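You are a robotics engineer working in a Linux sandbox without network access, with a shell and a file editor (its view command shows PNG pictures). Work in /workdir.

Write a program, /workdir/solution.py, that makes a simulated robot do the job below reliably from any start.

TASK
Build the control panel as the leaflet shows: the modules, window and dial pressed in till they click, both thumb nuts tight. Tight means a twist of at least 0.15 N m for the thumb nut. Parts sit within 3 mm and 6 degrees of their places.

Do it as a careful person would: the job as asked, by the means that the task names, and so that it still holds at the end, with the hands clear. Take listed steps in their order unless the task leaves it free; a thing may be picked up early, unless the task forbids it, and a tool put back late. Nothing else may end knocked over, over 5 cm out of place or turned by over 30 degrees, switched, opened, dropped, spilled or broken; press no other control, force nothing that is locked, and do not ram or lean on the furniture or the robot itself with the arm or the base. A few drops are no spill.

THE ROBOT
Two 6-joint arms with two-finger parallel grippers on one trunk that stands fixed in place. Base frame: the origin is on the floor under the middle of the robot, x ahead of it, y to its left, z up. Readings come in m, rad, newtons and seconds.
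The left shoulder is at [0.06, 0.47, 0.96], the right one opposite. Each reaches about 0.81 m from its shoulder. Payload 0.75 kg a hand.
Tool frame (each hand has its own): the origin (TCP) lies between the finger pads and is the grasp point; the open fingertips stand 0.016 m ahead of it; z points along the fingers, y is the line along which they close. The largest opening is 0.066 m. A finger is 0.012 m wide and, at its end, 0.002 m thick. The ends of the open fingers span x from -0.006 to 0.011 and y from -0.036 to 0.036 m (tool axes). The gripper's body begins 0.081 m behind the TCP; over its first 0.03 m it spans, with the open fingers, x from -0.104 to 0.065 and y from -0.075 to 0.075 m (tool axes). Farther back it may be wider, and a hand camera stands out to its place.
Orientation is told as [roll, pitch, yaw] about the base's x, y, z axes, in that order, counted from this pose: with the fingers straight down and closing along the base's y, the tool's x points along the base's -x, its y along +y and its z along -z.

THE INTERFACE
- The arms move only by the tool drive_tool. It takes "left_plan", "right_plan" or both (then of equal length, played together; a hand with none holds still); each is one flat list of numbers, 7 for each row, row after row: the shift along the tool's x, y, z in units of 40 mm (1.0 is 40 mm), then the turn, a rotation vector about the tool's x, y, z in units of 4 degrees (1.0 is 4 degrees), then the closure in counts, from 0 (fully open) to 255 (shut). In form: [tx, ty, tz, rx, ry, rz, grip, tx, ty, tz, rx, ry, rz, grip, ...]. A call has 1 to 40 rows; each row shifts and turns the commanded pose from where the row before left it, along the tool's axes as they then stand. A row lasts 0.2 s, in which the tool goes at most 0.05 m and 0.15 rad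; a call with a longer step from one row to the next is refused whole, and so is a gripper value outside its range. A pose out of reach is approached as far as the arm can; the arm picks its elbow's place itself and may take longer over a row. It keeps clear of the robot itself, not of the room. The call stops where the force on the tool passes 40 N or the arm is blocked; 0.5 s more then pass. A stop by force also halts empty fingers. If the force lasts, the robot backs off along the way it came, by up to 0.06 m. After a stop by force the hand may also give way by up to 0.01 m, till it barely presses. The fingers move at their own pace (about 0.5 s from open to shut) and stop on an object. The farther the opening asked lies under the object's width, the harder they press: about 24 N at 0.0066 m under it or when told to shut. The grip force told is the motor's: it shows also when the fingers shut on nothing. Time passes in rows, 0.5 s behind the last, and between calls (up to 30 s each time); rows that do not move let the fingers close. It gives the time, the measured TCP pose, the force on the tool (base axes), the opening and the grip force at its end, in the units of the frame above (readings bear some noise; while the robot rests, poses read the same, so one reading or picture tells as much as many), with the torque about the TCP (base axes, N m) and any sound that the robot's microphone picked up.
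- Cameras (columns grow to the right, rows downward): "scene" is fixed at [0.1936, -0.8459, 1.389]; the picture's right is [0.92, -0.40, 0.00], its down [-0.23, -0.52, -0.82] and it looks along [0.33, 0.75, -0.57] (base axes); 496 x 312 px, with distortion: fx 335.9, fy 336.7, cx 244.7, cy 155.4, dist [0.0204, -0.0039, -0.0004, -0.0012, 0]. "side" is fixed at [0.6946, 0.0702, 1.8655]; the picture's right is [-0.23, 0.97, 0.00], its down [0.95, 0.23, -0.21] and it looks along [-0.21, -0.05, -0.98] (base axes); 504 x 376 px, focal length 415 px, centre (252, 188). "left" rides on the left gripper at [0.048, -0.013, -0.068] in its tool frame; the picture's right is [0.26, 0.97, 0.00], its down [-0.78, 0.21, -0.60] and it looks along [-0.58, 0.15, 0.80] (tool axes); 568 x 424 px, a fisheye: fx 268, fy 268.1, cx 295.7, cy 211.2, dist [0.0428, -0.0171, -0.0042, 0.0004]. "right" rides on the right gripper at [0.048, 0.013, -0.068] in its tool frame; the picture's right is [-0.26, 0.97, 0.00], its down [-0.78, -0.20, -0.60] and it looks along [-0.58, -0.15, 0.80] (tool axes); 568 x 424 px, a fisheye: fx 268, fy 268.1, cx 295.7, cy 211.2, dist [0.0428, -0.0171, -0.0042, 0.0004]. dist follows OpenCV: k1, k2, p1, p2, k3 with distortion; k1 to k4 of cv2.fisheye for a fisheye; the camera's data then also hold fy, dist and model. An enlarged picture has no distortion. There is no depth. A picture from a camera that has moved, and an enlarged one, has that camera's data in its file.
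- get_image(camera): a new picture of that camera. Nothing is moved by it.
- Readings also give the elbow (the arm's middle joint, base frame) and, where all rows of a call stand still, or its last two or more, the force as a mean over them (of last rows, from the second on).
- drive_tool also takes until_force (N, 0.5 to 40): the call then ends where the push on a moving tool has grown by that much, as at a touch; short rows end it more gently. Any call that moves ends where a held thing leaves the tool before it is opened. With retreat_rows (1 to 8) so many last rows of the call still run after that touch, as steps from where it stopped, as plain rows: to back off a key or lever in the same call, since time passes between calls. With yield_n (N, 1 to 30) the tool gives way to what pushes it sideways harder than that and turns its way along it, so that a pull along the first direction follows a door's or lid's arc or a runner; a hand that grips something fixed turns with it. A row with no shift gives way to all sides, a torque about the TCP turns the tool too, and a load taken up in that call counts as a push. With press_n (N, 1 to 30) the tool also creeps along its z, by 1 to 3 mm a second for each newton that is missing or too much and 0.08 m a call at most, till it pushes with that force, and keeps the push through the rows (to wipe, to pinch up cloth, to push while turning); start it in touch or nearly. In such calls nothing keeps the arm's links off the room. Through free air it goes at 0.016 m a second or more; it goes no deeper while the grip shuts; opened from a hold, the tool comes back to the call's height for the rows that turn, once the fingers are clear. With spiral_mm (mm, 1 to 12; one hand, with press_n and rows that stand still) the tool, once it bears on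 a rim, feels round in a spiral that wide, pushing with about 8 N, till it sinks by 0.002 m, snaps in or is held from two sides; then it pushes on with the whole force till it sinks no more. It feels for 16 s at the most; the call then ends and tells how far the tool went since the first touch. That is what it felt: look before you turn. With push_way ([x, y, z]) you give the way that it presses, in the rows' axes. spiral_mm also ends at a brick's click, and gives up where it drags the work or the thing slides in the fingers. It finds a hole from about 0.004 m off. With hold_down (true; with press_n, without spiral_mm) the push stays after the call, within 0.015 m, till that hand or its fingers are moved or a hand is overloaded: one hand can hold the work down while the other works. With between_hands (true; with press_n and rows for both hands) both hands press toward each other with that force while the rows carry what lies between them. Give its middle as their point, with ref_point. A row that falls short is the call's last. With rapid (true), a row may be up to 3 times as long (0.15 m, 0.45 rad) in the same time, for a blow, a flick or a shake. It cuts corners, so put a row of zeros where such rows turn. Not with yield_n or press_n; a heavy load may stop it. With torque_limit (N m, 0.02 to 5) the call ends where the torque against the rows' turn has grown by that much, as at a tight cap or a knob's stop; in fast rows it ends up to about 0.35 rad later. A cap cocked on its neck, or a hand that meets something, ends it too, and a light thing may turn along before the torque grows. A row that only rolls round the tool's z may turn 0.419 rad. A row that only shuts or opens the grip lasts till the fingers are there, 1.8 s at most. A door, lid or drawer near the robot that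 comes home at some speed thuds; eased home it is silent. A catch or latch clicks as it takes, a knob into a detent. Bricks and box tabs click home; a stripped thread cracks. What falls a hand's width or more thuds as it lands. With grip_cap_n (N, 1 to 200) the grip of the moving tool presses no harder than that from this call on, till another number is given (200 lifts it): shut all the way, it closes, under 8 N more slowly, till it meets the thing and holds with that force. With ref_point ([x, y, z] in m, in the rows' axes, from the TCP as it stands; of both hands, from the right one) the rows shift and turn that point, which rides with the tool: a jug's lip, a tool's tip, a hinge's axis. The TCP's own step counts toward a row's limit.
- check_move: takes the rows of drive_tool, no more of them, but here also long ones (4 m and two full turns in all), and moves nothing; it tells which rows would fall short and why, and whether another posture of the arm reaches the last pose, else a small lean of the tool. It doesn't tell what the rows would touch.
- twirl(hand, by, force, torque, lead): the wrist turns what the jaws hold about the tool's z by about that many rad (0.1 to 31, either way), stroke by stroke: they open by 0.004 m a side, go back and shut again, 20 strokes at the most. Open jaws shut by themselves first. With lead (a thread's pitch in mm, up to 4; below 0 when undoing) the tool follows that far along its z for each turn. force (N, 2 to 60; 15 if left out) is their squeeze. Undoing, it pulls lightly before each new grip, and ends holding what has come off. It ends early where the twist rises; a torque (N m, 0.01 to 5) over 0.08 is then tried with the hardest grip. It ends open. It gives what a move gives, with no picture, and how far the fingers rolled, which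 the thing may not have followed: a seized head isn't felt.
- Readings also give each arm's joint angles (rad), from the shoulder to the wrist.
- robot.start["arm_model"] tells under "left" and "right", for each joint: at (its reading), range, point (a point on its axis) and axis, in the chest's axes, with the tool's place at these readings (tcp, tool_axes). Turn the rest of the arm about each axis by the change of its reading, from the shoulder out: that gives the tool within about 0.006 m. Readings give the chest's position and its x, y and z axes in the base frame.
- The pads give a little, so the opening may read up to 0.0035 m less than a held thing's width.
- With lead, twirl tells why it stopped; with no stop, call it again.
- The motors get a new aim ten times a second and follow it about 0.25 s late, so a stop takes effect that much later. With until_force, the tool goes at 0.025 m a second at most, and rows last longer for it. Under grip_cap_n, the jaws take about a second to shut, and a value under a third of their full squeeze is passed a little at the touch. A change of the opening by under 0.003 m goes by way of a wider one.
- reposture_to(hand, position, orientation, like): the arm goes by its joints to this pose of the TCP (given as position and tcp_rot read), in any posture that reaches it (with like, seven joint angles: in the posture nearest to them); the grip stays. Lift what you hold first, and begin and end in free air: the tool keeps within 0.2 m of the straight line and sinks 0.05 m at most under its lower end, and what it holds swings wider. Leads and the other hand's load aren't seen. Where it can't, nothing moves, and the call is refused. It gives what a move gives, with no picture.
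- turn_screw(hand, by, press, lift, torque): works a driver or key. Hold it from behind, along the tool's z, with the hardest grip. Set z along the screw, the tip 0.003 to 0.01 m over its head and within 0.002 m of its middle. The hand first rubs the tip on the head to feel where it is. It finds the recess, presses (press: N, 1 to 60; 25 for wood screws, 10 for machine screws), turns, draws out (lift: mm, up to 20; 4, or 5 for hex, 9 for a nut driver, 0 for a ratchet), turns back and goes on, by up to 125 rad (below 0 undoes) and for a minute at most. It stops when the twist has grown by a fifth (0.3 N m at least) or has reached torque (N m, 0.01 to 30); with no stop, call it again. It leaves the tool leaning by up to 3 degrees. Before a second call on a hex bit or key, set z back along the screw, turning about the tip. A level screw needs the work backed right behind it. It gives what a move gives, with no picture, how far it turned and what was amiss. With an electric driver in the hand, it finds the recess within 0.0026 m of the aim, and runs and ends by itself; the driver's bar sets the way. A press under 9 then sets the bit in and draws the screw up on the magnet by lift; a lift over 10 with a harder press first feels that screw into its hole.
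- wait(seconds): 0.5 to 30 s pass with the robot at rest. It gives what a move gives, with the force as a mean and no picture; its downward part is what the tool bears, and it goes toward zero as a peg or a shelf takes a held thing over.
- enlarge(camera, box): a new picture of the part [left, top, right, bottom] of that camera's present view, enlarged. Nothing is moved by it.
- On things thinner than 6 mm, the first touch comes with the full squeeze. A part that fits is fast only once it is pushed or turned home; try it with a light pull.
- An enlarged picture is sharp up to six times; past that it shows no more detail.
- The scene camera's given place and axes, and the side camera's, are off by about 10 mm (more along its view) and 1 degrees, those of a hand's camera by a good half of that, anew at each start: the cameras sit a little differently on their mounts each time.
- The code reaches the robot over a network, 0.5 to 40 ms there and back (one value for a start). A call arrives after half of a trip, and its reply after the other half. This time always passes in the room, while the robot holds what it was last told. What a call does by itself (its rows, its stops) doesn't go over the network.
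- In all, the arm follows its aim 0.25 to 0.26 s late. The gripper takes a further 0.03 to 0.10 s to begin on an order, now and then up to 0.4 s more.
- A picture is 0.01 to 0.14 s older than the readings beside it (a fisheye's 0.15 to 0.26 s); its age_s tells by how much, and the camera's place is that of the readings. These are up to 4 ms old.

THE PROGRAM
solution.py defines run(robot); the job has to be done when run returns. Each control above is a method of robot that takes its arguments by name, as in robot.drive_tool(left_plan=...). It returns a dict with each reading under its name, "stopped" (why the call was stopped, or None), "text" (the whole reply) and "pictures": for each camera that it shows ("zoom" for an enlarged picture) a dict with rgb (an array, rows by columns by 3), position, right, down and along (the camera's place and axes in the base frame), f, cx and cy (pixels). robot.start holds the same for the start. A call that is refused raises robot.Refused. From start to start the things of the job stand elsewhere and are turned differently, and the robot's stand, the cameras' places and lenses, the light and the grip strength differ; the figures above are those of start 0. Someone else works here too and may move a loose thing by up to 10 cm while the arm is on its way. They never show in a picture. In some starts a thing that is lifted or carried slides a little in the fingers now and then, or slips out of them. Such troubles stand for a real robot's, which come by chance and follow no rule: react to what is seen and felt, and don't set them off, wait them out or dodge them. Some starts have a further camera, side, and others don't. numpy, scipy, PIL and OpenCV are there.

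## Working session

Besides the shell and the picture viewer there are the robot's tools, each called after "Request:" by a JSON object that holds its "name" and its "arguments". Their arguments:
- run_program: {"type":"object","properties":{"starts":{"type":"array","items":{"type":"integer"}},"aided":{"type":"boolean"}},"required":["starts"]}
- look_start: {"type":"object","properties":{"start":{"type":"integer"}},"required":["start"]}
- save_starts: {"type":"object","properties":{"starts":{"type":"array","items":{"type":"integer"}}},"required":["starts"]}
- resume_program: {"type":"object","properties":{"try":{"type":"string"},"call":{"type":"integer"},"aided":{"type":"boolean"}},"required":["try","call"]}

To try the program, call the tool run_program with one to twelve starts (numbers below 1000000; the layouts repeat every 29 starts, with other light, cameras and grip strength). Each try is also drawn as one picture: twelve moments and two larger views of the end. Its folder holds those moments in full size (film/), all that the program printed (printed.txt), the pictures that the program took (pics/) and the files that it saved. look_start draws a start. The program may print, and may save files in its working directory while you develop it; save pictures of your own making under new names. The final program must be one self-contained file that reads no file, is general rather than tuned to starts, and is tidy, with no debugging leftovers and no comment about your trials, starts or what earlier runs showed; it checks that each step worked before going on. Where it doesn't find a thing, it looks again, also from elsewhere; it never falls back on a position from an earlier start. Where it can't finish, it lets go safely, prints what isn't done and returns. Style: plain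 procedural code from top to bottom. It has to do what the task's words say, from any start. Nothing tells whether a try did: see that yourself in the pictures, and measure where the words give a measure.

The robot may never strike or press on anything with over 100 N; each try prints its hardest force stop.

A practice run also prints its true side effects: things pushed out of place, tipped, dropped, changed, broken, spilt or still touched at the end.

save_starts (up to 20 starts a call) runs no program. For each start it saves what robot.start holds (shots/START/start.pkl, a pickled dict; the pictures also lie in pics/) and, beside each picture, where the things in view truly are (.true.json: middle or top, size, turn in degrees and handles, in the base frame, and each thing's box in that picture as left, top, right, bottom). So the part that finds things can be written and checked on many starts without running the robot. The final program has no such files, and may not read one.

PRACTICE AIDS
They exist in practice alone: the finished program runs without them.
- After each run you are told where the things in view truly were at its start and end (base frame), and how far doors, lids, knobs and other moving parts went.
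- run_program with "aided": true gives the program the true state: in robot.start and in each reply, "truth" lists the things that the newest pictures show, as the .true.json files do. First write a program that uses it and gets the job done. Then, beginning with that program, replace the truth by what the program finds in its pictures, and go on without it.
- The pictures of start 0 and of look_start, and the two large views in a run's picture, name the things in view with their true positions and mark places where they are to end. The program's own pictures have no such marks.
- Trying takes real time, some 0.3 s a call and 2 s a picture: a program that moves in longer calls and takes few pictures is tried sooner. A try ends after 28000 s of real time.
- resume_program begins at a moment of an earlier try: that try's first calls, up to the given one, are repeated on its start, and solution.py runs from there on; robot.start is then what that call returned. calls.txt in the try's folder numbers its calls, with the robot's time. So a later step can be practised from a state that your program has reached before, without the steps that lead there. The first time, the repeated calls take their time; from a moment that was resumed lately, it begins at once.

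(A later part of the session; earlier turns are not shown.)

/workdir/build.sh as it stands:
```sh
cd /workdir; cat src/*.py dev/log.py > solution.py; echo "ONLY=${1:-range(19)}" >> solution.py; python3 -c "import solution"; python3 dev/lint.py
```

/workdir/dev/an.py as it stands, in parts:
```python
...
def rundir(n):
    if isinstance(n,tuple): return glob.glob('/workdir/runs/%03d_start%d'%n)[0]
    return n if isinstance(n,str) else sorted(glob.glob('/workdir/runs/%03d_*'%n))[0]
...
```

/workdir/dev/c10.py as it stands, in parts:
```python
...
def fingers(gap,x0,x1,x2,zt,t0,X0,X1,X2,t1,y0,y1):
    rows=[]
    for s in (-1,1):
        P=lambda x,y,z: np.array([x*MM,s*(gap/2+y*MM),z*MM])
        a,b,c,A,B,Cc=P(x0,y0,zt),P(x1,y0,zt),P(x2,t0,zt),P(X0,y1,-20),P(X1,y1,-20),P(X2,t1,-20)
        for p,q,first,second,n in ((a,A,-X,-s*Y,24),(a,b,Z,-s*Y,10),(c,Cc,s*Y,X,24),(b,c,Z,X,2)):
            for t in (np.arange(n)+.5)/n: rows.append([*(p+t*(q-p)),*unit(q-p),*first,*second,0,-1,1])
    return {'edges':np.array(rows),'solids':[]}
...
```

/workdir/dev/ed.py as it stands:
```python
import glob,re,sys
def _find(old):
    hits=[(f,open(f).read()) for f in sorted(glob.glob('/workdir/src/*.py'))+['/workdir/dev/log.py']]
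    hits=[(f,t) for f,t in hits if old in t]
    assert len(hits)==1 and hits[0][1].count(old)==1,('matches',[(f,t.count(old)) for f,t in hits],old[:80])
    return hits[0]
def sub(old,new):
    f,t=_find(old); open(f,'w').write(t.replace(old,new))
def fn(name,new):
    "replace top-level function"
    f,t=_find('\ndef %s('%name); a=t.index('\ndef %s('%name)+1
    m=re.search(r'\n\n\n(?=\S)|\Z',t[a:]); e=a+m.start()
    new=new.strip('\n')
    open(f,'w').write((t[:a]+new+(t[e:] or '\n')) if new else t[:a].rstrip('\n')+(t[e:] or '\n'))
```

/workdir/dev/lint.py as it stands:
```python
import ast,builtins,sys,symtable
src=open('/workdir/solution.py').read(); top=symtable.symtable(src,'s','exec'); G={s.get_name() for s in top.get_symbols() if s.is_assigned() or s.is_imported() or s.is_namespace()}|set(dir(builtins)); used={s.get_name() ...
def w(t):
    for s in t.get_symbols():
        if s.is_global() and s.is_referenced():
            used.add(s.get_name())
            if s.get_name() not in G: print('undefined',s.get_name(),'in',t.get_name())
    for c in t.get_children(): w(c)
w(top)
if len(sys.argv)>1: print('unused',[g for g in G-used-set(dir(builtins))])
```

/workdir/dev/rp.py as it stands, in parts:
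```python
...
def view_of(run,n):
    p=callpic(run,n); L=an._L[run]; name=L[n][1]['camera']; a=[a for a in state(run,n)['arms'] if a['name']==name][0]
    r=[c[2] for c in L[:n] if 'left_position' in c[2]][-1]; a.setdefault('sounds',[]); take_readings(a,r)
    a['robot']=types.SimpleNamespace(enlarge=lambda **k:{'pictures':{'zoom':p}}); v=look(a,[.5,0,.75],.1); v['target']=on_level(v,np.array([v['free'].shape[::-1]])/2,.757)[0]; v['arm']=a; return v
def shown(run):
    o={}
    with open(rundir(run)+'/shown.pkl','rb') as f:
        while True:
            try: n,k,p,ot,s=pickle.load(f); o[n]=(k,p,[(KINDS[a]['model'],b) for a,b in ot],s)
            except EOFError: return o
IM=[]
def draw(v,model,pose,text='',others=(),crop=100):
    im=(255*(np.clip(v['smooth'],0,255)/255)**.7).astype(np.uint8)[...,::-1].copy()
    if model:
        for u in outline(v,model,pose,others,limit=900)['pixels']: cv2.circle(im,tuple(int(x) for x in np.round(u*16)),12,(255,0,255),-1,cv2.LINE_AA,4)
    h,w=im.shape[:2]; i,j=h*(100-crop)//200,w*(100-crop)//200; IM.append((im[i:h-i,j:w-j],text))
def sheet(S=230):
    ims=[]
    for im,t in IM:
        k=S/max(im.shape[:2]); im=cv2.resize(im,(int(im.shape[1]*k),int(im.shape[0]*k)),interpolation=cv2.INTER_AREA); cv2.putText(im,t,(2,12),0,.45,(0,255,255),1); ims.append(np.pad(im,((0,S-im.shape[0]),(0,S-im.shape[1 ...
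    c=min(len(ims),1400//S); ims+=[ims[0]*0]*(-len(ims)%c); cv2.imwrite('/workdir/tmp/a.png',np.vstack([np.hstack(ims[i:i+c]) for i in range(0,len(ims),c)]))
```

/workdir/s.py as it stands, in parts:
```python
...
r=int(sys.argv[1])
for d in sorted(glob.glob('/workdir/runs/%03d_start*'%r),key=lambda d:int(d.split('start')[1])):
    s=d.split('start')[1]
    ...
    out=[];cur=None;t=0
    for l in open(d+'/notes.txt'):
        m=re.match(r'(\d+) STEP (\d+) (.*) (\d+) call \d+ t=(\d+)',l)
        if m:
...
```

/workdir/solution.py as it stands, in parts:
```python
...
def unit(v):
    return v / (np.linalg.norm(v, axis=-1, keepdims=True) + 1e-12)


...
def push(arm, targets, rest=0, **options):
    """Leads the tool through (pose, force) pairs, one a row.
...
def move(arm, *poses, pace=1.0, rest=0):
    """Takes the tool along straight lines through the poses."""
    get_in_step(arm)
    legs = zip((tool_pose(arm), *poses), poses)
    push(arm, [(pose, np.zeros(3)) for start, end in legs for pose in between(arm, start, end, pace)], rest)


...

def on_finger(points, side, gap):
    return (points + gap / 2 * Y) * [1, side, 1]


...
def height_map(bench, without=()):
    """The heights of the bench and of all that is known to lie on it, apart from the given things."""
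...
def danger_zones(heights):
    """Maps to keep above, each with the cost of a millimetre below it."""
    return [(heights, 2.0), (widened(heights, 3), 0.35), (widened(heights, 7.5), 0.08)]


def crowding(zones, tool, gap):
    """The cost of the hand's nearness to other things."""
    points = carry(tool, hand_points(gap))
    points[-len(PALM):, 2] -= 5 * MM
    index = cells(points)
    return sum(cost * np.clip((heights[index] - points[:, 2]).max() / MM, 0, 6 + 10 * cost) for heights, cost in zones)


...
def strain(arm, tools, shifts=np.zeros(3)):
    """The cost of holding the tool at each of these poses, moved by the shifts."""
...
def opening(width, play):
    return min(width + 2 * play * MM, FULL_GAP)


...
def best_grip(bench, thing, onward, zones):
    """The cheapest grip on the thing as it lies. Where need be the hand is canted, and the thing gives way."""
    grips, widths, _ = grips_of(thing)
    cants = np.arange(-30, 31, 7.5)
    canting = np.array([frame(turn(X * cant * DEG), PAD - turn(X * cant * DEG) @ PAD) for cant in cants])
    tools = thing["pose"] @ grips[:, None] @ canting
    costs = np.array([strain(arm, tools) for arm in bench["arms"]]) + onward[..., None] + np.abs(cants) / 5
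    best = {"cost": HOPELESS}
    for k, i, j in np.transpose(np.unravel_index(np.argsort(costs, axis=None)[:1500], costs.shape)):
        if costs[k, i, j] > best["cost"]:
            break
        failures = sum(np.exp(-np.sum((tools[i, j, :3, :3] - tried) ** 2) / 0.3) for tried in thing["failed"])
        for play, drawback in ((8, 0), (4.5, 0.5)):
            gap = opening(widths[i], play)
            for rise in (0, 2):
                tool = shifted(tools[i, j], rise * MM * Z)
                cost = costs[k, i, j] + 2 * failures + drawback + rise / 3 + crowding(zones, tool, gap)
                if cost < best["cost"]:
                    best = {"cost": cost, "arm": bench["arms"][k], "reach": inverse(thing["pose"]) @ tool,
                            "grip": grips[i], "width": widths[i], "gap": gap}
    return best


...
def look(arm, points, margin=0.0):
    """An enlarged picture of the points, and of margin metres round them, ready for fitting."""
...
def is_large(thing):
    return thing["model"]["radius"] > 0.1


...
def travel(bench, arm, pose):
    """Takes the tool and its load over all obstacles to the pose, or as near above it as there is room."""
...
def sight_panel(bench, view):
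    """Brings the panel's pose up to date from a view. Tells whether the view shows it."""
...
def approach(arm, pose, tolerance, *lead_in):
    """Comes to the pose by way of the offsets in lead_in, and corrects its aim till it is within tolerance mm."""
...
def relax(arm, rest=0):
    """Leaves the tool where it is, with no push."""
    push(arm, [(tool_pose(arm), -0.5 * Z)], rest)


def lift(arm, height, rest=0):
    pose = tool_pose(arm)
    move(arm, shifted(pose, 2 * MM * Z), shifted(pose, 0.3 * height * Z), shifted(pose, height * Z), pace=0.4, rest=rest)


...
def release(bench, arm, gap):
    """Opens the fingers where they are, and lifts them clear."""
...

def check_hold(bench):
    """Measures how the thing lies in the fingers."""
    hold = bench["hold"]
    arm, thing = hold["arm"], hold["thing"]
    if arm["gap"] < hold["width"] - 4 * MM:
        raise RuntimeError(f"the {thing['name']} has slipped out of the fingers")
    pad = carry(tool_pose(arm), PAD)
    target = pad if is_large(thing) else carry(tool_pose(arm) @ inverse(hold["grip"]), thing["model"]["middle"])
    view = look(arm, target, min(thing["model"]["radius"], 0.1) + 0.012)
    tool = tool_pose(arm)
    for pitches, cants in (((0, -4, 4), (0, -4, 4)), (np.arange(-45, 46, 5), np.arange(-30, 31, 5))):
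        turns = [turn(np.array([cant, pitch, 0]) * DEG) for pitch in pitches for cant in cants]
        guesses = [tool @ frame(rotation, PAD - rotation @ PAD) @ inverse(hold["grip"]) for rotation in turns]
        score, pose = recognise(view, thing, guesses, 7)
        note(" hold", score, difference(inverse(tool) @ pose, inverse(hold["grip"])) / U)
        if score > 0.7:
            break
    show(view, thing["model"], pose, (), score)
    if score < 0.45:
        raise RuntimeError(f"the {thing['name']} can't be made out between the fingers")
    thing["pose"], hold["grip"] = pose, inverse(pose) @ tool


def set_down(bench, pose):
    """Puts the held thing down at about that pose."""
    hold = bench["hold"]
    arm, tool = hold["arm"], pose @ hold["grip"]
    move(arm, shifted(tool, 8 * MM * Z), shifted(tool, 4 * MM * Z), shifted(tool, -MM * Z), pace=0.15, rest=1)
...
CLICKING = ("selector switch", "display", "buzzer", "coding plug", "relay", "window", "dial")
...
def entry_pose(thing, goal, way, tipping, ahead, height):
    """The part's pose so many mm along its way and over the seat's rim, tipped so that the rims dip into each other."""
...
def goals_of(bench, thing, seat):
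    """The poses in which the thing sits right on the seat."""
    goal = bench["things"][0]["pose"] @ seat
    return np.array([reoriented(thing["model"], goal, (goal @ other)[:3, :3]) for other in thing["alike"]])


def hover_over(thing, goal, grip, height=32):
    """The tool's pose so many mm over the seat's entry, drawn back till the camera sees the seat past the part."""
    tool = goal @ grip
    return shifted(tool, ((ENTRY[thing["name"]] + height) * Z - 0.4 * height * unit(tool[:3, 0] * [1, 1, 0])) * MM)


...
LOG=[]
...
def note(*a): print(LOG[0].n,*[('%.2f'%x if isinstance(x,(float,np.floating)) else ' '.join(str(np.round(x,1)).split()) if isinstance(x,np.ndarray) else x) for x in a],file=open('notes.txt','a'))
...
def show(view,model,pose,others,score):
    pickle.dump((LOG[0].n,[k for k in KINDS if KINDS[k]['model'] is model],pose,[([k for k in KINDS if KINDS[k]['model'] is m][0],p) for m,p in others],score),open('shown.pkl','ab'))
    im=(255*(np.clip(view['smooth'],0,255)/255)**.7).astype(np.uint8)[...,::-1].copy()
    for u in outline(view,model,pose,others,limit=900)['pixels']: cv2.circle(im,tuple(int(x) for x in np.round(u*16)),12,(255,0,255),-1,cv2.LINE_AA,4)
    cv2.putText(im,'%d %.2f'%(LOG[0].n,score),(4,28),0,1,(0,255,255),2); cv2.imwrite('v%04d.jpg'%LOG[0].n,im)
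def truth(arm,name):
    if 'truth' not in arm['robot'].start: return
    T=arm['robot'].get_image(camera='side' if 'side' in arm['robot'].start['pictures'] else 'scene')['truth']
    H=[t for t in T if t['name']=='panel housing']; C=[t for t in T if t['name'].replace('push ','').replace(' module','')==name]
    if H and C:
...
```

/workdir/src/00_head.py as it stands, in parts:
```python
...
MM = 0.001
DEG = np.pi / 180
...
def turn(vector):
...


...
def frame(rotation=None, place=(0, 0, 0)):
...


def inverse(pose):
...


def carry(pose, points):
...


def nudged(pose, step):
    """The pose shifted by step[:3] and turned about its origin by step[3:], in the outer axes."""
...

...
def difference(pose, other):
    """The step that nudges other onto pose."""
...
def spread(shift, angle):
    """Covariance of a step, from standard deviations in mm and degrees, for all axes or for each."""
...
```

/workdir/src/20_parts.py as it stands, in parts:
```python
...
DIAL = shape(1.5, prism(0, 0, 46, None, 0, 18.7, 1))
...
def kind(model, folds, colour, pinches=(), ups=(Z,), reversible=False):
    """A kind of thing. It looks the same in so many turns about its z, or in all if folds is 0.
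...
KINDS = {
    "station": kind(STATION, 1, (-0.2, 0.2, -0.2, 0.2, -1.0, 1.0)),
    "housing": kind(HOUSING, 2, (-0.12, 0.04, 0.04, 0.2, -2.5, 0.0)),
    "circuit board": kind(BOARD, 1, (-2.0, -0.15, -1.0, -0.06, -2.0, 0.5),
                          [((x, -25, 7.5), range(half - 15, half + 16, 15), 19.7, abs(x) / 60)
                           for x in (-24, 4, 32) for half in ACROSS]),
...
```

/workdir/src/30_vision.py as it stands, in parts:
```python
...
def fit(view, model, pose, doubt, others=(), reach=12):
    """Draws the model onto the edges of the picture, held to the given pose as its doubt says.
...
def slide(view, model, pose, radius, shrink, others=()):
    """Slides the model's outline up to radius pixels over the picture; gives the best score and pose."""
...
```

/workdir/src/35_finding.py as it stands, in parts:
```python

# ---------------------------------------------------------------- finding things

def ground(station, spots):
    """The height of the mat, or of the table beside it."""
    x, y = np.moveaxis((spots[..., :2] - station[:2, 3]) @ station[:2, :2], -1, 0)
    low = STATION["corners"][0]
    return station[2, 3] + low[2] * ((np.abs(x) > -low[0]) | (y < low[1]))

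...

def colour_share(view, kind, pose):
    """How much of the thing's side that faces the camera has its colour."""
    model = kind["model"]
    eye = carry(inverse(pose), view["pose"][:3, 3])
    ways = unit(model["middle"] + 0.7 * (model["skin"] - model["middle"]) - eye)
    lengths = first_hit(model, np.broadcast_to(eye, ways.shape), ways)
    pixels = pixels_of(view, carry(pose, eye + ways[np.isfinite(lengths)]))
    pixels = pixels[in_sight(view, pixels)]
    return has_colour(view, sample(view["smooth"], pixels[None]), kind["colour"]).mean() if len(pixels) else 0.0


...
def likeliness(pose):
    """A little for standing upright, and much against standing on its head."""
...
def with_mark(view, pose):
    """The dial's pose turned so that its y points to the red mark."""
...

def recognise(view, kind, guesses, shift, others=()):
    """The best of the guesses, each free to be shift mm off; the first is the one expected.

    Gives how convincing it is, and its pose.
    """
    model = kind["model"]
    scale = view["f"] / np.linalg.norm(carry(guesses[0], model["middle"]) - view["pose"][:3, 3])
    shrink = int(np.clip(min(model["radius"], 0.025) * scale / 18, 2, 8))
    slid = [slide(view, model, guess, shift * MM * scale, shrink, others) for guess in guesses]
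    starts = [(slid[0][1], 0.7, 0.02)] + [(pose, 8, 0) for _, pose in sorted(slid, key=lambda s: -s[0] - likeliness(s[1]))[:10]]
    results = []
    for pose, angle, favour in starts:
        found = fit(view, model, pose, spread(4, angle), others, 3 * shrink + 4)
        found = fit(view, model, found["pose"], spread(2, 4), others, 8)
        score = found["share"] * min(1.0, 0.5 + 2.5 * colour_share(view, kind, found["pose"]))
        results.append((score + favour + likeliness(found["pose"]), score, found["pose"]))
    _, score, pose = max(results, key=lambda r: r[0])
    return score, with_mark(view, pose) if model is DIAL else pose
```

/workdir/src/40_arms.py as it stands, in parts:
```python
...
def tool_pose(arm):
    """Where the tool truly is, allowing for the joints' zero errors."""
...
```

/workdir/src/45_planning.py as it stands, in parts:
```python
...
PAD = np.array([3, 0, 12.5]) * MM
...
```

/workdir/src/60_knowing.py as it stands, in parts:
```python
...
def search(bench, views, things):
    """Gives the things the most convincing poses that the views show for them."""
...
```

View /workdir/tmp/a.png

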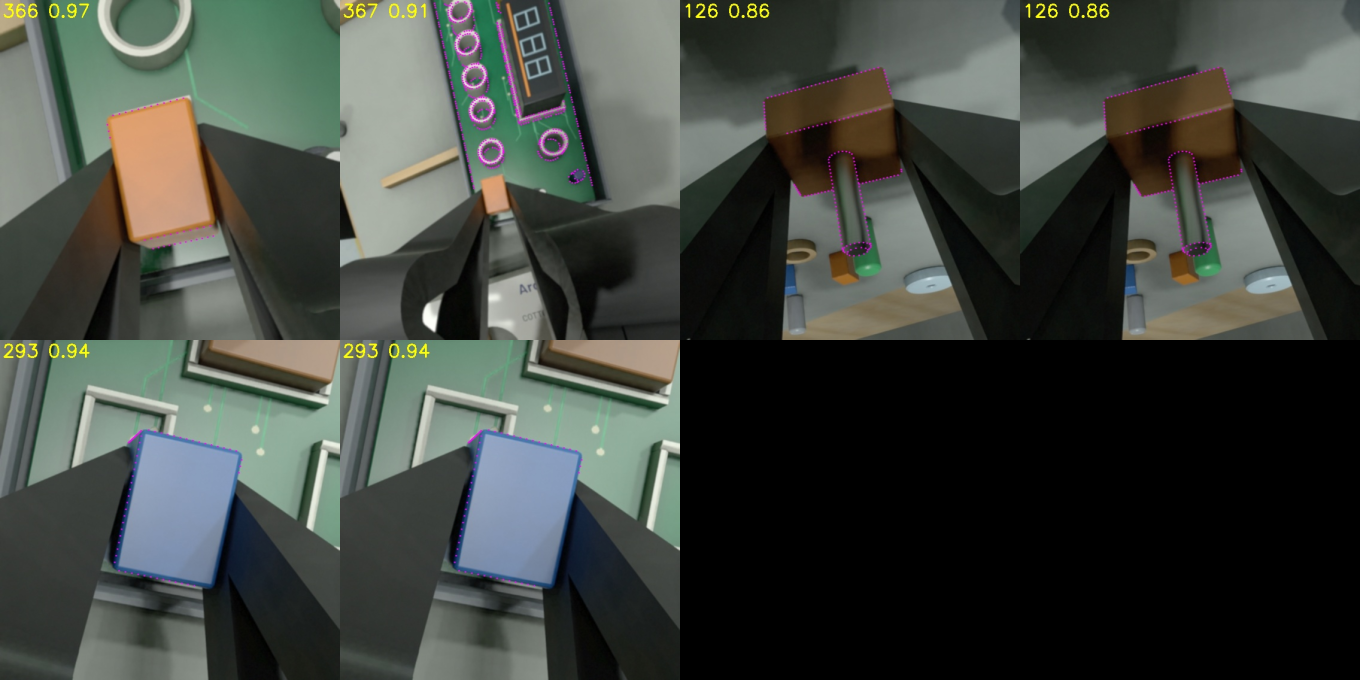

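```bash
cd /workdir; cat > ins.py <<'E'
# ins.py RUN [all] : insertion attempts (failed ones unless 'all')
import sys,glob,re,numpy as np,collections
r=int(sys.argv[1]); C=collections.defaultdict(lambda:[0,0])
num=lambda s:[np.array([float(x) for x in g.split()]) for g in re.findall(r'\[([^\]]*)\]',s)]
for d in sorted(glob.glob('/workdir/runs/%03d_start*'%r)):
    s=d.split('start')[1]; A=[]; cur=None
    for l in open(d+'/notes.txt'):
        m=re.match(r'(\d+) STEP (\d+) (.*) (\d+) call',l)
        if m: name=m[3]; step=m[2]; cur=None
        elif ' plan ' in l: plan=l.split(); 
        elif ' slid [' in l:
            if cur is None or len(cur['s'])==3: cur=dict(n=l.split()[0],name=name,step=step,s=[],d=[],h='',t='',arm=plan[2][0],w=plan[7]); A.append(cur)
            w,p=num(l)[:2]; w=w/np.linalg.norm(w); cur['w2']=w; cur['s'].append('%.0f,%.0f,%.1f'%(p[:2]@w,p[1]*w[0]-p[0]*w[1],p[2]))
        elif cur and ' down ' in l and 'set' not in l: cur['d'].append(num(l)[0][2])
        elif cur and 'heard' in l: cur['h']+=l.split('heard:')[1].strip()[0]
        elif cur and 'TRUE' in l and not cur['t']: cur['t']=' '.join(l[l.index('['):l.index('housing')].split())
        elif 'DONE' in l and A: A[-1]['ok']=A[-1]['step']==step
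    for a in A:
        C[a['name']][0]+=1; C[a['name']][1]+=bool(a.get('ok'))
        if sys.argv[2:] and re.search(sys.argv[2],a['name']) or not sys.argv[2:] and not a.get('ok'): print(s,a['n'],a['name'][-7:],a['arm'],a['w'][:-3],'+' if a.get('ok') else '-',np.round(a['w2'],1),' | '.join(a['s']),'down',len(a['d']),a['d'][:1]+a['d'][-1:],a['h'],a['t'].replace('.00',''))
print(dict(C))
E
python3 ins.py 27
```

```text
0 214 buzzer l 14 - [-0.3 -1. ] -4,1,-0.7 | 1,1,-1.8 | 2,0,-1.3 down 4 [np.float64(2.7), np.float64(2.5)]  [-53.2 -29.7] foot 11 yaw 236 tilt 0
0 227 buzzer l 14 - [-0.3 -1. ] -4,1,-0.4 | 1,0,-2.0 | 3,0,0.2 down 5 [np.float64(2.5), np.float64(2.4)]  [-54.3 -28.8] foot 11 yaw 236 tilt 0
0 241 buzzer l 14 - [-0.3 -1. ] -4,-0,-0.5 | 1,0,-1.6 | 4,0,-0.1 down 5 [np.float64(2.4), np.float64(2.4)]  [-54.3 -28.8] foot 11 yaw 235 tilt 1
0 310 ng plug r 18 - [-0.8 -0.6] -7,-0,0.3 | 3,-0,0.4 | 3,-0,0.4 down 5 [np.float64(3.3), np.float64(5.2)]  [126.2 -26.8] foot 12 yaw -4 tilt 95
0 324 ng plug r 18 - [-0.8 -0.6] -7,-1,-0.3 | 2,-0,-0.1 | 3,-0,-0.0 down 5 [np.float64(3.2), np.float64(4.8)]  [125.3 -27.9] foot 12 yaw -25 tilt 92
0 338 ng plug r 18 - [-0.8 -0.6] -8,-0,0.5 | 0,0,0.3 | 2,-1,0.2 down 4 [np.float64(4.1), np.float64(5.1)]  [125.3 -27.9] foot 12 yaw -20 tilt 93
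0 369 ng plug r 12 - [0.8 0.6] -3,1,-1.3 | 7,0,-0.6 | 8,-0,0.5 down 4 [np.float64(4.6), np.float64(4.9)]  [122.9 -24.2] foot 14 yaw -1 tilt 2
0 383 ng plug r 12 - [-0.6  0.8] -5,-1,-1.3 | -0,-1,-1.5 | 7,-3,0.2 down 4 [np.float64(4.9), np.float64(5.1)]  [122.6 -24.2] foot 14 yaw 1 tilt 0
0 396 ng plug r 12 - [0.8 0.6] -4,1,-0.9 | 6,-1,-1.3 | 8,-1,0.9 down 4 [np.float64(5.2), np.float64(5.8)]  [123.7 -29.2] foot 14 yaw -2 tilt 1
0 564  button r 14 - [-0.2 -1. ] -3,1,-4.9 | 3,-0,-5.3 | 7,-4,-8.5 down 1 [np.float64(-9.5), np.float64(-9.5)]  [-13.7 -35.9] foot 8 yaw 125 tilt 21
0 946  button r 14 - [1.  0.2] -4,1,-0.7 | 1,3,-0.8 | 4,2,-0.3 down 4 [np.float64(9.5), np.float64(-0.2)]  [ 32.2 -24.3] foot 10 yaw 144 tilt 0
0 1163 fascia r 59 - [ 1.  -0.1] -3,1,0.3 | 1,3,0.8 | 2,2,0.9 down 4 [np.float64(16.1), np.float64(15.8)]  [25.7 4.2] foot 34 yaw 0 tilt 2
0 1533 dial r 46 - [0.5 0.9] -4,0,-0.5 | 0,1,-4.5 | -0,2,-8.9 down 1 [np.float64(0.9), np.float64(0.9)] s 
0 1570 dial r 46 - [-0.9 -0.5] -0,-0,-5.9 | 4,-1,-3.8 | 4,-0,-3.2 down 1 [np.float64(5.2), np.float64(5.2)]  
12 133  switch r 28 - [-0.6 -0.8] -6,0,-1.3 | 3,-0,-0.8 | 3,-1,-0.2 down 4 [np.float64(4.2), np.float64(4.4)]  [-84.5 1.3] foot 14 yaw -90 tilt 0
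12 146  switch r 28 - [-0.6 -0.8] -7,1,0.7 | 3,-0,0.9 | 3,0,2.8 down 5 [np.float64(5.9), np.float64(5.6)]  [-84.6 1.8] foot 12 yaw -91 tilt 3
12 160  switch r 28 - [-0.6 -0.8] -6,-1,-1.5 | 3,-1,-0.8 | 4,-0,-0.7 down 4 [np.float64(3.9), np.float64(4.1)]  [-85.8 -0.1] foot 13 yaw -91 tilt 1
12 353 relay r 20 - [-0.6 -0.8] -6,1,-2.0 | 4,1,-1.4 | 4,0,-3.0 down 1 [np.float64(1.8), np.float64(1.8)]  [-120.9 -26.4] foot 11 yaw 0 tilt 0
13 296 relay l 15 - [-0.8  0.6] -5,0,-2.7 | 4,2,-1.3 | 3,1,-0.5 down 4 [np.float64(3.9), np.float64(4.3)]  [-120.4 28.9] foot 14 yaw -1 tilt 1
13 311 relay l 15 - [-0.6 -0.8] -7,0,-1.9 | 5,2,-2.0 | 6,0,-1.1 down 4 [np.float64(3.3), np.float64(3.7)]  [-119.6 26.8] foot 13 yaw 0 tilt 8
13 325 relay l 15 - [ 0.8 -0.6] -4,-0,-1.6 | 5,-0,-1.5 | 7,0,-0.3 down 4 [np.float64(3.8), np.float64(4.0)]  [-120.8 27.8] foot 12 yaw 2 tilt 11
13 628  button r 14 - [-0.7 -0.7] -2,1,-2.5 | 5,0,-0.9 | 4,-0,-0.5 down 4 [np.float64(9.3), np.float64(9.3)]  [ 9.6 -28.4] foot 20 yaw 134 tilt 0
13 641  button r 14 - [-0.7 -0.7] -3,-0,-2.1 | 4,1,-0.5 | 4,1,-0.3 down 4 [np.float64(9.6), np.float64(9.6)]  [ 10.2 -23.4] foot 20 yaw 129 tilt 0
13 654  button r 14 - [-0.7 -0.7] -2,0,-2.9 | 4,1,-0.5 | 4,1,-0.1 down 4 [np.float64(9.7), np.float64(10.0)]  [ 10.8 -26.5] foot 19 yaw 133 tilt 0
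13 1058 umb nut l 22 - [ 0.7 -0.7] -3,-4,-2.2 | 1,-4,-1.7 | 2,-4,-1.3 down 3 [np.float64(10.3), np.float64(-1.7)]  
13 1454 window r 32 - [-0.6 -0.8] -5,-1,-3.1 | 4,-1,-1.2 | 6,-2,-1.4 down 4 [np.float64(2.8), np.float64(2.7)]  
13 1468 window r 32 - [-0.6 -0.8] -6,-0,-2.3 | 4,-1,-1.3 | 5,0,-1.4 down 4 [np.float64(2.9), np.float64(3.0)]  
13 1481 window r 32 - [-0.6 -0.8] -5,0,-2.8 | 3,-1,-1.6 | 3,-0,-1.9 down 4 [np.float64(2.6), np.float64(2.7)]  
13 1510 window r 32 - [-0.6 -0.8] -6,1,-2.6 | 2,-0,-0.8 | 3,-0,-1.0 down 4 [np.float64(3.2), np.float64(3.3)]  
13 1523 window r 32 - [-0.6 -0.8] -6,0,-2.1 | 5,1,-0.9 | 4,0,-0.8 down 4 [np.float64(3.1), np.float64(3.2)]  
13 1536 window r 32 - [-0.6 -0.8] -5,-0,-2.6 | 4,-1,-1.0 | 4,0,-1.2 down 2 [np.float64(3.1), np.float64(1.7)]  
3 108  switch l 28 - [ 0.7 -0.7] -5,1,-1.5 | 5,1,-3.9 | 5,1,-2.9 down 1 [np.float64(1.6), np.float64(1.6)]  [-84.1 0.1] foot 11 yaw 180 tilt 0
3 374  button l 14 - [-0.8  0.6] -3,-1,-3.0 | 4,-0,-0.7 | 4,0,-0.3 down 4 [np.float64(9.4), np.float64(8.4)]  [ 29.4 -26.5] foot 18 yaw -64 tilt 1
3 387  button l 14 - [-0.8  0.6] -4,-0,-3.6 | 5,-1,-1.3 | 4,-1,-0.6 down 4 [np.float64(9.0), np.float64(9.2)]  [ 27.5 -28.6] foot 19 yaw -67 tilt 1
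3 403  button l 14 - [-0.8  0.6] -3,-0,-2.2 | 4,0,-0.7 | 5,-1,-0.2 down 4 [np.float64(9.4), np.float64(9.4)]  [ 28.5 -28.5] foot 19 yaw -71 tilt 1
3 457  button l 14 - [-0.8  0.6] -2,-0,-4.4 | 3,-1,-0.3 | 4,0,-0.2 down 4 [np.float64(9.5), np.float64(9.9)]  [ 31.2 -30.9] foot 20 yaw 248 tilt 0
3 731 umb nut l 22 - [ 1.  -0.2] -4,1,-2.6 | 5,0,-1.0 | 6,-0,-1.2 down 4 [np.float64(10.3), np.float64(6.2)]  
6 764 fascia r 59 - [-1.   0.1] -3,1,-0.6 | 1,0,-0.5 | 3,1,-3.3 down 5 [np.float64(8.4), np.float64(8.5)]  [-0.9 -1.1] foot 20 yaw -1 tilt 3
6 796 fascia r 59 - [-1.  0.] -3,1,-1.2 | 2,0,-2.3 | 3,0,-4.0 down 5 [np.float64(8.1), np.float64(8.1)]  [-1. -1.] foot 20 yaw -1 tilt 3
6 1121 umb nut r 22 - [-0.8 -0.6] -1,-0,-2.2 | 3,-0,-0.9 | 3,-0,-1.9 down 1 [np.float64(8.7), np.float64(8.7)]  
{'circuit board': [6, 6], 'selector switch': [10, 6], 'display': [6, 6], 'buzzer': [9, 6], 'coding plug': [11, 5], 'relay': [14, 10], 'grey button': [26, 17], 'green button': [6, 6], 'red button': [6, 6], 'light ring': [6, 6], 'fascia': [9, 6], 'thumb nut': [13, 10], 'dial': [5, 3], 'window': [8, 2]}
```

```bash
cd /workdir; sed -i "s/a\['d'\]\[:1\]+a\['d'\]\[-1:\]/*(a['d'][:1]+a['d'][-1:])/" ins.py; cd dev; python3 - <<'E'
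from ed import *
fn('recognise','''def recognise(view, kind, guesses, shift, others=(), doubt=spread(4, 8)):
    """The best of the guesses, each free to be shift mm off; the first is the one expected.

    Gives how convincing it is, and its pose.
    """
    model = kind["model"]
    scale = view["f"] / np.linalg.norm(carry(guesses[0], model["middle"]) - view["pose"][:3, 3])
    shrink = int(np.clip(min(model["radius"], 0.025) * scale / 18, 2, 8))
    slid = [slide(view, model, guess, shift * MM * scale, shrink, others) for guess in guesses]
    best = sorted(slid, key=lambda s: -s[0] - likeliness(s[1]))[:10]
    doubt, results = doubt / (1 + (0.4 * MM * scale) ** 2), []
    for pose, favour in [(guesses[0], 0.02), (slid[0][1], 0.02)] + [(pose, 0) for _, pose in best]:
        found = fit(view, model, pose, doubt, others, 3 * shrink + 4)
        found = fit(view, model, found["pose"], doubt, others, 8)
        score = found["share"] * min(1.0, 0.5 + 2.5 * colour_share(view, kind, found["pose"], IN_SHADOW))
        results.append((score + favour + likeliness(found["pose"]), score, found["pose"]))
    _, score, pose = max(results, key=lambda r: r[0])
    return score, with_mark(view, pose) if model is DIAL else pose
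''')
sub('''def colour_share(view, kind, pose):''','''def colour_share(view, kind, pose, leeway=0.0):''')
sub('''pixels[None]), kind["colour"]).mean()''','''pixels[None]), kind["colour"] + leeway).mean()''')
sub('''# ---------------------------------------------------------------- finding things

''','''# ---------------------------------------------------------------- finding things

# How much wider a colour's bounds are under the hand.
IN_SHADOW = np.array([[-0.12, 0.08], [-0.16, 0.08], [-2.5, 0.5]])


''')
E
cat > /tmp/h.py <<'E'
import sys,re; sys.path.insert(0,'/workdir/dev')
from rp import *
import collections
R=collections.defaultdict(list)
for s in (0,3,13,12):
    run=(27,s); S=shown(run); N={}
    for l in open(rundir(run)+'/notes.txt'):
        if ' hold ' in l: N[int(l.split()[0])]=np.array([float(x) for x in re.findall(r'\[(.*)\]',l)[0].split()])*U
        if ' gap ' in l: N[int(l.split()[0])]=None
    for n in N:
        if N[n] is None: E=None; continue
        k,P,ot,sc=S[n]; k=k[0]
        if KINDS[k]['model']['radius']>.1: continue
        v=view_of(run,n); T=tool_pose(v['arm']); first=E is None
        if first: E=nudged(inverse(T)@P,-N[n]); E0=E
        if 'button' in k: k=max(('grey button','green button','red button'),key=lambda k:colour_share(v,KINDS[k],P)+.2*(k[:4]=='grey'))
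        G=[T@frame(r,PAD-r@PAD)@E for r in [turn(Y*p*DEG) for p in (0,-5,5)]]
        A=np.kron(np.eye(2),T[:3,:3]); c,Q=recognise(v,KINDS[k],G,5,(),A@spread([4,1,4],[.7,6,.7])@A.T)
        m=KINDS[k]['model']['middle']; d=difference(inverse(T)@Q,E)/U; E=inverse(T)@Q; y=(carry(E,m)-carry(E0,m))[1]/MM
        R[k,first].append(np.r_[sc,c,y,N[n]/U,d])
        if c<.6 or abs(y)>1.2: draw(v,KINDS[k]['model'],Q,'%d %d %.2f y%.1f'%(s,n,c,y))
for k in sorted(R):
    a=np.array(R[k]); print(k,len(a),np.round(a[:,:2].mean(0)*100),'y',np.round(a[:,2].std(),1),np.sqrt((a[:,3:9]**2).mean(0)),np.sqrt((a[:,9:]**2).mean(0)))
del IM[24:]; sheet(230)
E
python3 /tmp/h.py
```

```text
('buzzer', False) 9 [78. 79.] y 0.1 [0.3 0.2 0.4 1.3 0.8 4.1] [0.1 0.1 0.2 0.1 0.7 0.1]
('buzzer', True) 7 [76. 76.] y 0.1 [1.1 0.2 1.6 4.2 0.9 7.3] [1.1 0.1 1.6 0.2 0.8 0.1]
('coding plug', False) 13 [94. 94.] y 0.4 [0.3 0.6 0.8 2.1 1.2 1. ] [0.3 0.5 0.7 0.1 1.3 0.1]
('coding plug', True) 9 [94. 93.] y 0.3 [1.2 0.3 2.2 1.7 1.2 1.2] [1.2 0.3 2.3 0.4 1.9 0.6]
('dial', False) 6 [84. 84.] y 0.1 [0.2 0.1 0.4 0.2 0.7 0.3] [0.1 0.1 0.2 0.2 0.7 0.6]
('dial', True) 6 [85. 85.] y 0.1 [1.  0.1 1.6 0.8 1.  1.4] [1.1 0.1 1.5 0.8 1.1 1.5]
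('display', False) 7 [86. 86.] y 0.2 [0.2 0.2 0.3 0.6 0.6 0.1] [0.2 0.1 0.2 0.5 0.6 0.3]
('display', True) 7 [85. 85.] y 0.2 [1.5 1.  1.2 2.9 0.6 0.4] [1.5 0.4 1.3 1.1 0.6 1. ]
('green button', False) 7 [88. 88.] y 0.1 [0.4 0.1 0.8 0.6 1.3 0.3] [0.4 0.1 0.7 0.2 0.5 0. ]
('green button', True) 7 [84. 83.] y 0.2 [1.8 0.2 1.  0.3 1.7 2.1] [1.8 0.1 1.  0.4 0.9 0.1]
('grey button', False) 38 [66. 81.] y 0.3 [2.2 2.2 5.1 5.1 9.1 5.3] [0.8 0.1 1.1 0.2 2.2 0.1]
('grey button', True) 43 [64. 77.] y 0.3 [4.1 1.6 2.9 3.5 9.2 4.7] [1.4 0.4 2.1 0.5 1.5 0.2]
('light ring', False) 7 [82. 82.] y 0.1 [0.  0.  0.1 0.1 0.3 0.1] [0.  0.  0.1 0.1 0.3 0. ]
('light ring', True) 7 [77. 80.] y 0.1 [0.8 0.1 1.1 0.3 0.6 0.7] [0.8 0.1 1.1 0.2 0.6 0.1]
('red button', False) 6 [87. 87.] y 0.2 [0.2 0.1 0.6 0.3 0.4 1.3] [0.2 0.1 0.6 0.1 0.5 0. ]
('red button', True) 6 [85. 85.] y 0.2 [0.8 0.4 1.2 0.9 0.9 0.6] [0.8 0.4 1.2 0.6 0.9 0.3]
('relay', False) 12 [95. 96.] y 0.1 [0.7 0.4 0.8 1.8 2.6 1. ] [0.6 0.2 0.6 0.2 2.6 0.2]
('relay', True) 10 [96. 94.] y 0.2 [1.1 0.3 1.4 2.1 3.7 1.2] [1.1 0.2 1.5 0.4 1.6 0.4]
('selector switch', False) 9 [81. 83.] y 0.1 [0.2 0.1 0.8 0.6 2.2 0.3] [0.2 0.1 0.8 0.2 2.3 0.2]
('selector switch', True) 7 [85. 85.] y 0.1 [1.8 0.1 2.2 1.  0.9 0.7] [1.8 0.1 2.2 0.4 1.  0.5]
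('thumb nut', False) 11 [82. 85.] y 0.1 [0.1 0.  0.2 1.  0.1 3. ] [0.1 0.1 0.2 0.2 0.1 0. ]
('thumb nut', True) 11 [77. 82.] y 0.1 [1.9 0.3 1.6 1.4 0.7 2.3] [1.9 0.2 1.6 0.7 0.7 0.2]
('window', False) 8 [73. 73.] y 0.1 [1.1 0.1 0.5 0.8 0.6 0.1] [1.1 0.1 0.4 0.4 0.6 0.1]
('window', True) 4 [70. 71.] y 0.1 [0.7 0.3 1.4 1.3 0.7 0.3] [0.7 0.2 1.2 0.6 0.8 0.1]
```

View /workdir/tmp/a.png

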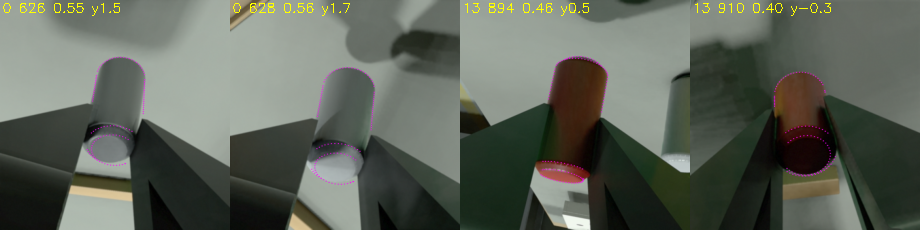

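```bash
cd /workdir/dev; python3 - <<'E'
from ed import *
fn('check_hold','''def check_hold(bench):
    """Measures how the thing lies in the fingers. It may slide and pivot between the pads, and seldom cants."""
    hold = bench["hold"]
    arm, thing = hold["arm"], hold["thing"]
    if arm["gap"] < hold["width"] - 4 * MM:
        raise RuntimeError(f"the {thing['name']} has slipped out of the fingers")
    pad = carry(tool_pose(arm), PAD)
    target = pad if is_large(thing) else carry(tool_pose(arm) @ inverse(hold["grip"]), thing["model"]["middle"])
    view = look(arm, target, min(thing["model"]["radius"], 0.1) + 0.012)
    tool, score, pose = tool_pose(arm), -1, None
    axes = np.kron(np.eye(2), tool[:3, :3])
    for enough, most_pitch, most_cant in ((0.72, 5, 0), (0.66, 50, 0), (0, 45, 30)):
        angles = sorted(np.mgrid[-most_cant:most_cant + 1:5, -most_pitch:most_pitch + 1:5, :1].reshape(3, -1).T * DEG,
                        key=np.linalg.norm)
        guesses = [tool @ pivoted(angle) @ inverse(hold["grip"]) for angle in angles]
        doubt = spread(4, 8) if most_cant or is_large(thing) else spread([4, 1, 4], [0.7, 5, 0.7])
        result = recognise(view, thing, guesses, 4 + most_pitch / 10, (), axes @ doubt @ axes.T)
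        note(" hold", result[0], difference(inverse(tool) @ result[1], inverse(hold["grip"])) / U)
        if result[0] > score + 0.07:
            score, pose = result
        if score > enough:
            break
    show(view, thing["model"], pose, (), score)
    if score < 0.42:
        raise RuntimeError(f"the {thing['name']} can't be made out between the fingers")
    thing["pose"], hold["grip"] = pose, inverse(pose) @ tool
''')
sub('''def on_finger(points, side, gap):''','''def pivoted(vector):
    """A turn about the point between the pads, in the tool's frame."""
    return frame(turn(vector), PAD - turn(vector) @ PAD)


def on_finger(points, side, gap):''')
sub('''    canting = np.array([frame(turn(X * cant * DEG), PAD - turn(X * cant * DEG) @ PAD) for cant in cants])
    tools = thing["pose"] @ grips[:, None] @ canting
''','''    tools = thing["pose"] @ grips[:, None] @ np.array([pivoted(X * cant * DEG) for cant in cants])
''')
E
cat > e16.py <<'E'


VARIANTS='AHLT'
def slide_var(bench,goal,var,rng):
    hold = bench["hold"]; arm, thing = hold["arm"], hold["thing"]; zones=danger_zones(height_map(bench, [thing]))
    home=(bench['home']-goal[:3,3])@goal[:3,:2]; inward = unit((arm["shoulder"] - goal[:3, 3]) @ goal[:3, :2])
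    ways = np.array([[x, y] for x in (-1, 1) for y in (-1, 1)]) if thing['folds'] else [inward,-inward]
    def cost(way):
        tools = np.array([entry_pose(thing, goal, way, 1, ahead, 0) for ahead in (-9, 2)]) @ hold["grip"]
        return .5*strain(arm, tools).max() + crowding(zones, tools[1], hold["width"]) - 1.5 * (unit(way) @ inward) ** 2-(unit(way)@home)/.01
    way=min(ways,key=cost); forward = unit(goal[:3, :2] @ way); T=1.6 if var=='T' else 1
    def tool_at(t,a,h): return entry_pose(thing, goal, way, t*T,a,h) @ hold["grip"]
    back=-4 if var=='A' else -3.5; dip=-3
    approach(arm, tool_at(1, back - 1, 4), 2, 8 * Z)
    if var=='A':
        drawing = [(1, back, 0, 0, 0), *[(1, a, dip, 0, 0.5) for a in np.linspace(back, 3.5, 6)]]
        righting = [(t, 3.5, -3, 1, 1) for t in (0.8, 0.6, 0.4, 0.2, 0, -0.12)]+[(0,3,-4,1,0)]
    else:
        drawing = [(1, back, 0, 0, 0), *[(1, a, dip, 0, 0.5) for a in np.linspace(back, 3, 6)]]
        if var=='L' and thing['folds']: drawing=drawing[:2]+[(1,np.array([back,a]),dip,0,.5) for a in np.linspace(back,2,5)[1:]]+[(1,np.array([a,b]),dip,0,.5) for a,b in np.linspace([back,2],[3,3],6)[1:]]
        elif var=='L': drawing = [(1, back, 0, 0, 0), *[(1, a, h, 0, 0.5) for a,h in np.linspace([back,-1.5], [3,-2.5], 6)]]
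        righting = [(t, a, -3, 1, 1) for t,a in np.linspace([.85,3.5],[0,7],7)]+[(0,7,-4,1,0.5)]
    out=[]
    for stages in (drawing[:2], drawing[2:], righting):
        push(arm, [(tool_at(*place), along * forward - down * Z) for *place, down, along in stages])
        d=difference(tool_pose(arm) @ inverse(hold["grip"]), entry_pose(thing, goal, way, T*stages[-1][0], 0, 0))[:3] / MM
        out.append(np.array([d@forward,d@np.cross(Z,forward),d[2]]))
    note('TRIAL',var,thing['name'],arm['name'],'lean',np.arccos(-tool_pose(arm)[2,2])/DEG,'along',unit(way)@inward,way*1.,*out)
real_put=put_in_seat
def put_in_seat(bench,seat,which):
    hold = bench["hold"]; arm, thing = hold["arm"], hold["thing"]; rng=np.random.default_rng(LOG[0].n)
    if is_large(thing) or thing.get('tested'): return real_put(bench,seat,which)
    thing['tested']=True; bench['home']=goals_of(bench, thing, seat)[which][:3,3]; bench['sounds'][:]=['due']*(thing['name'] in CLICKING)
    for k,var in enumerate(list(rng.permutation(list(VARIANTS)))+list(rng.permutation(list(VARIANTS)))):
        over = hover_over(thing, goals_of(bench, thing, seat)[which], hold["grip"])
        if k: move(arm, over, rest=2)
        else: travel(bench, arm, over)
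        check_hold(bench); sight_panel(bench, look(arm, goals_of(bench, thing, seat)[0][:3, 3], 0.11))
        goal = goals_of(bench, thing, seat)[which]
        if goal[2, 2] < 0:
            which, upright = which - 1, goals_of(bench, thing, seat)[which - 1]
            goal, hold["grip"] = upright, inverse(upright) @ goal @ hold["grip"]
        slide_var(bench,goal,var,rng); truth(arm,thing['name'])
        if 'snap' in bench['sounds']: return release(bench, arm, opening(hold["width"], 3))
        relax(arm); lift(arm,.015)
    real_put(bench,seat,which)
ONLY=[0,1,4,5,7]
E
cd ..; sh build.sh; cat dev/e16.py >> solution.py
```

```text
(no output)
```

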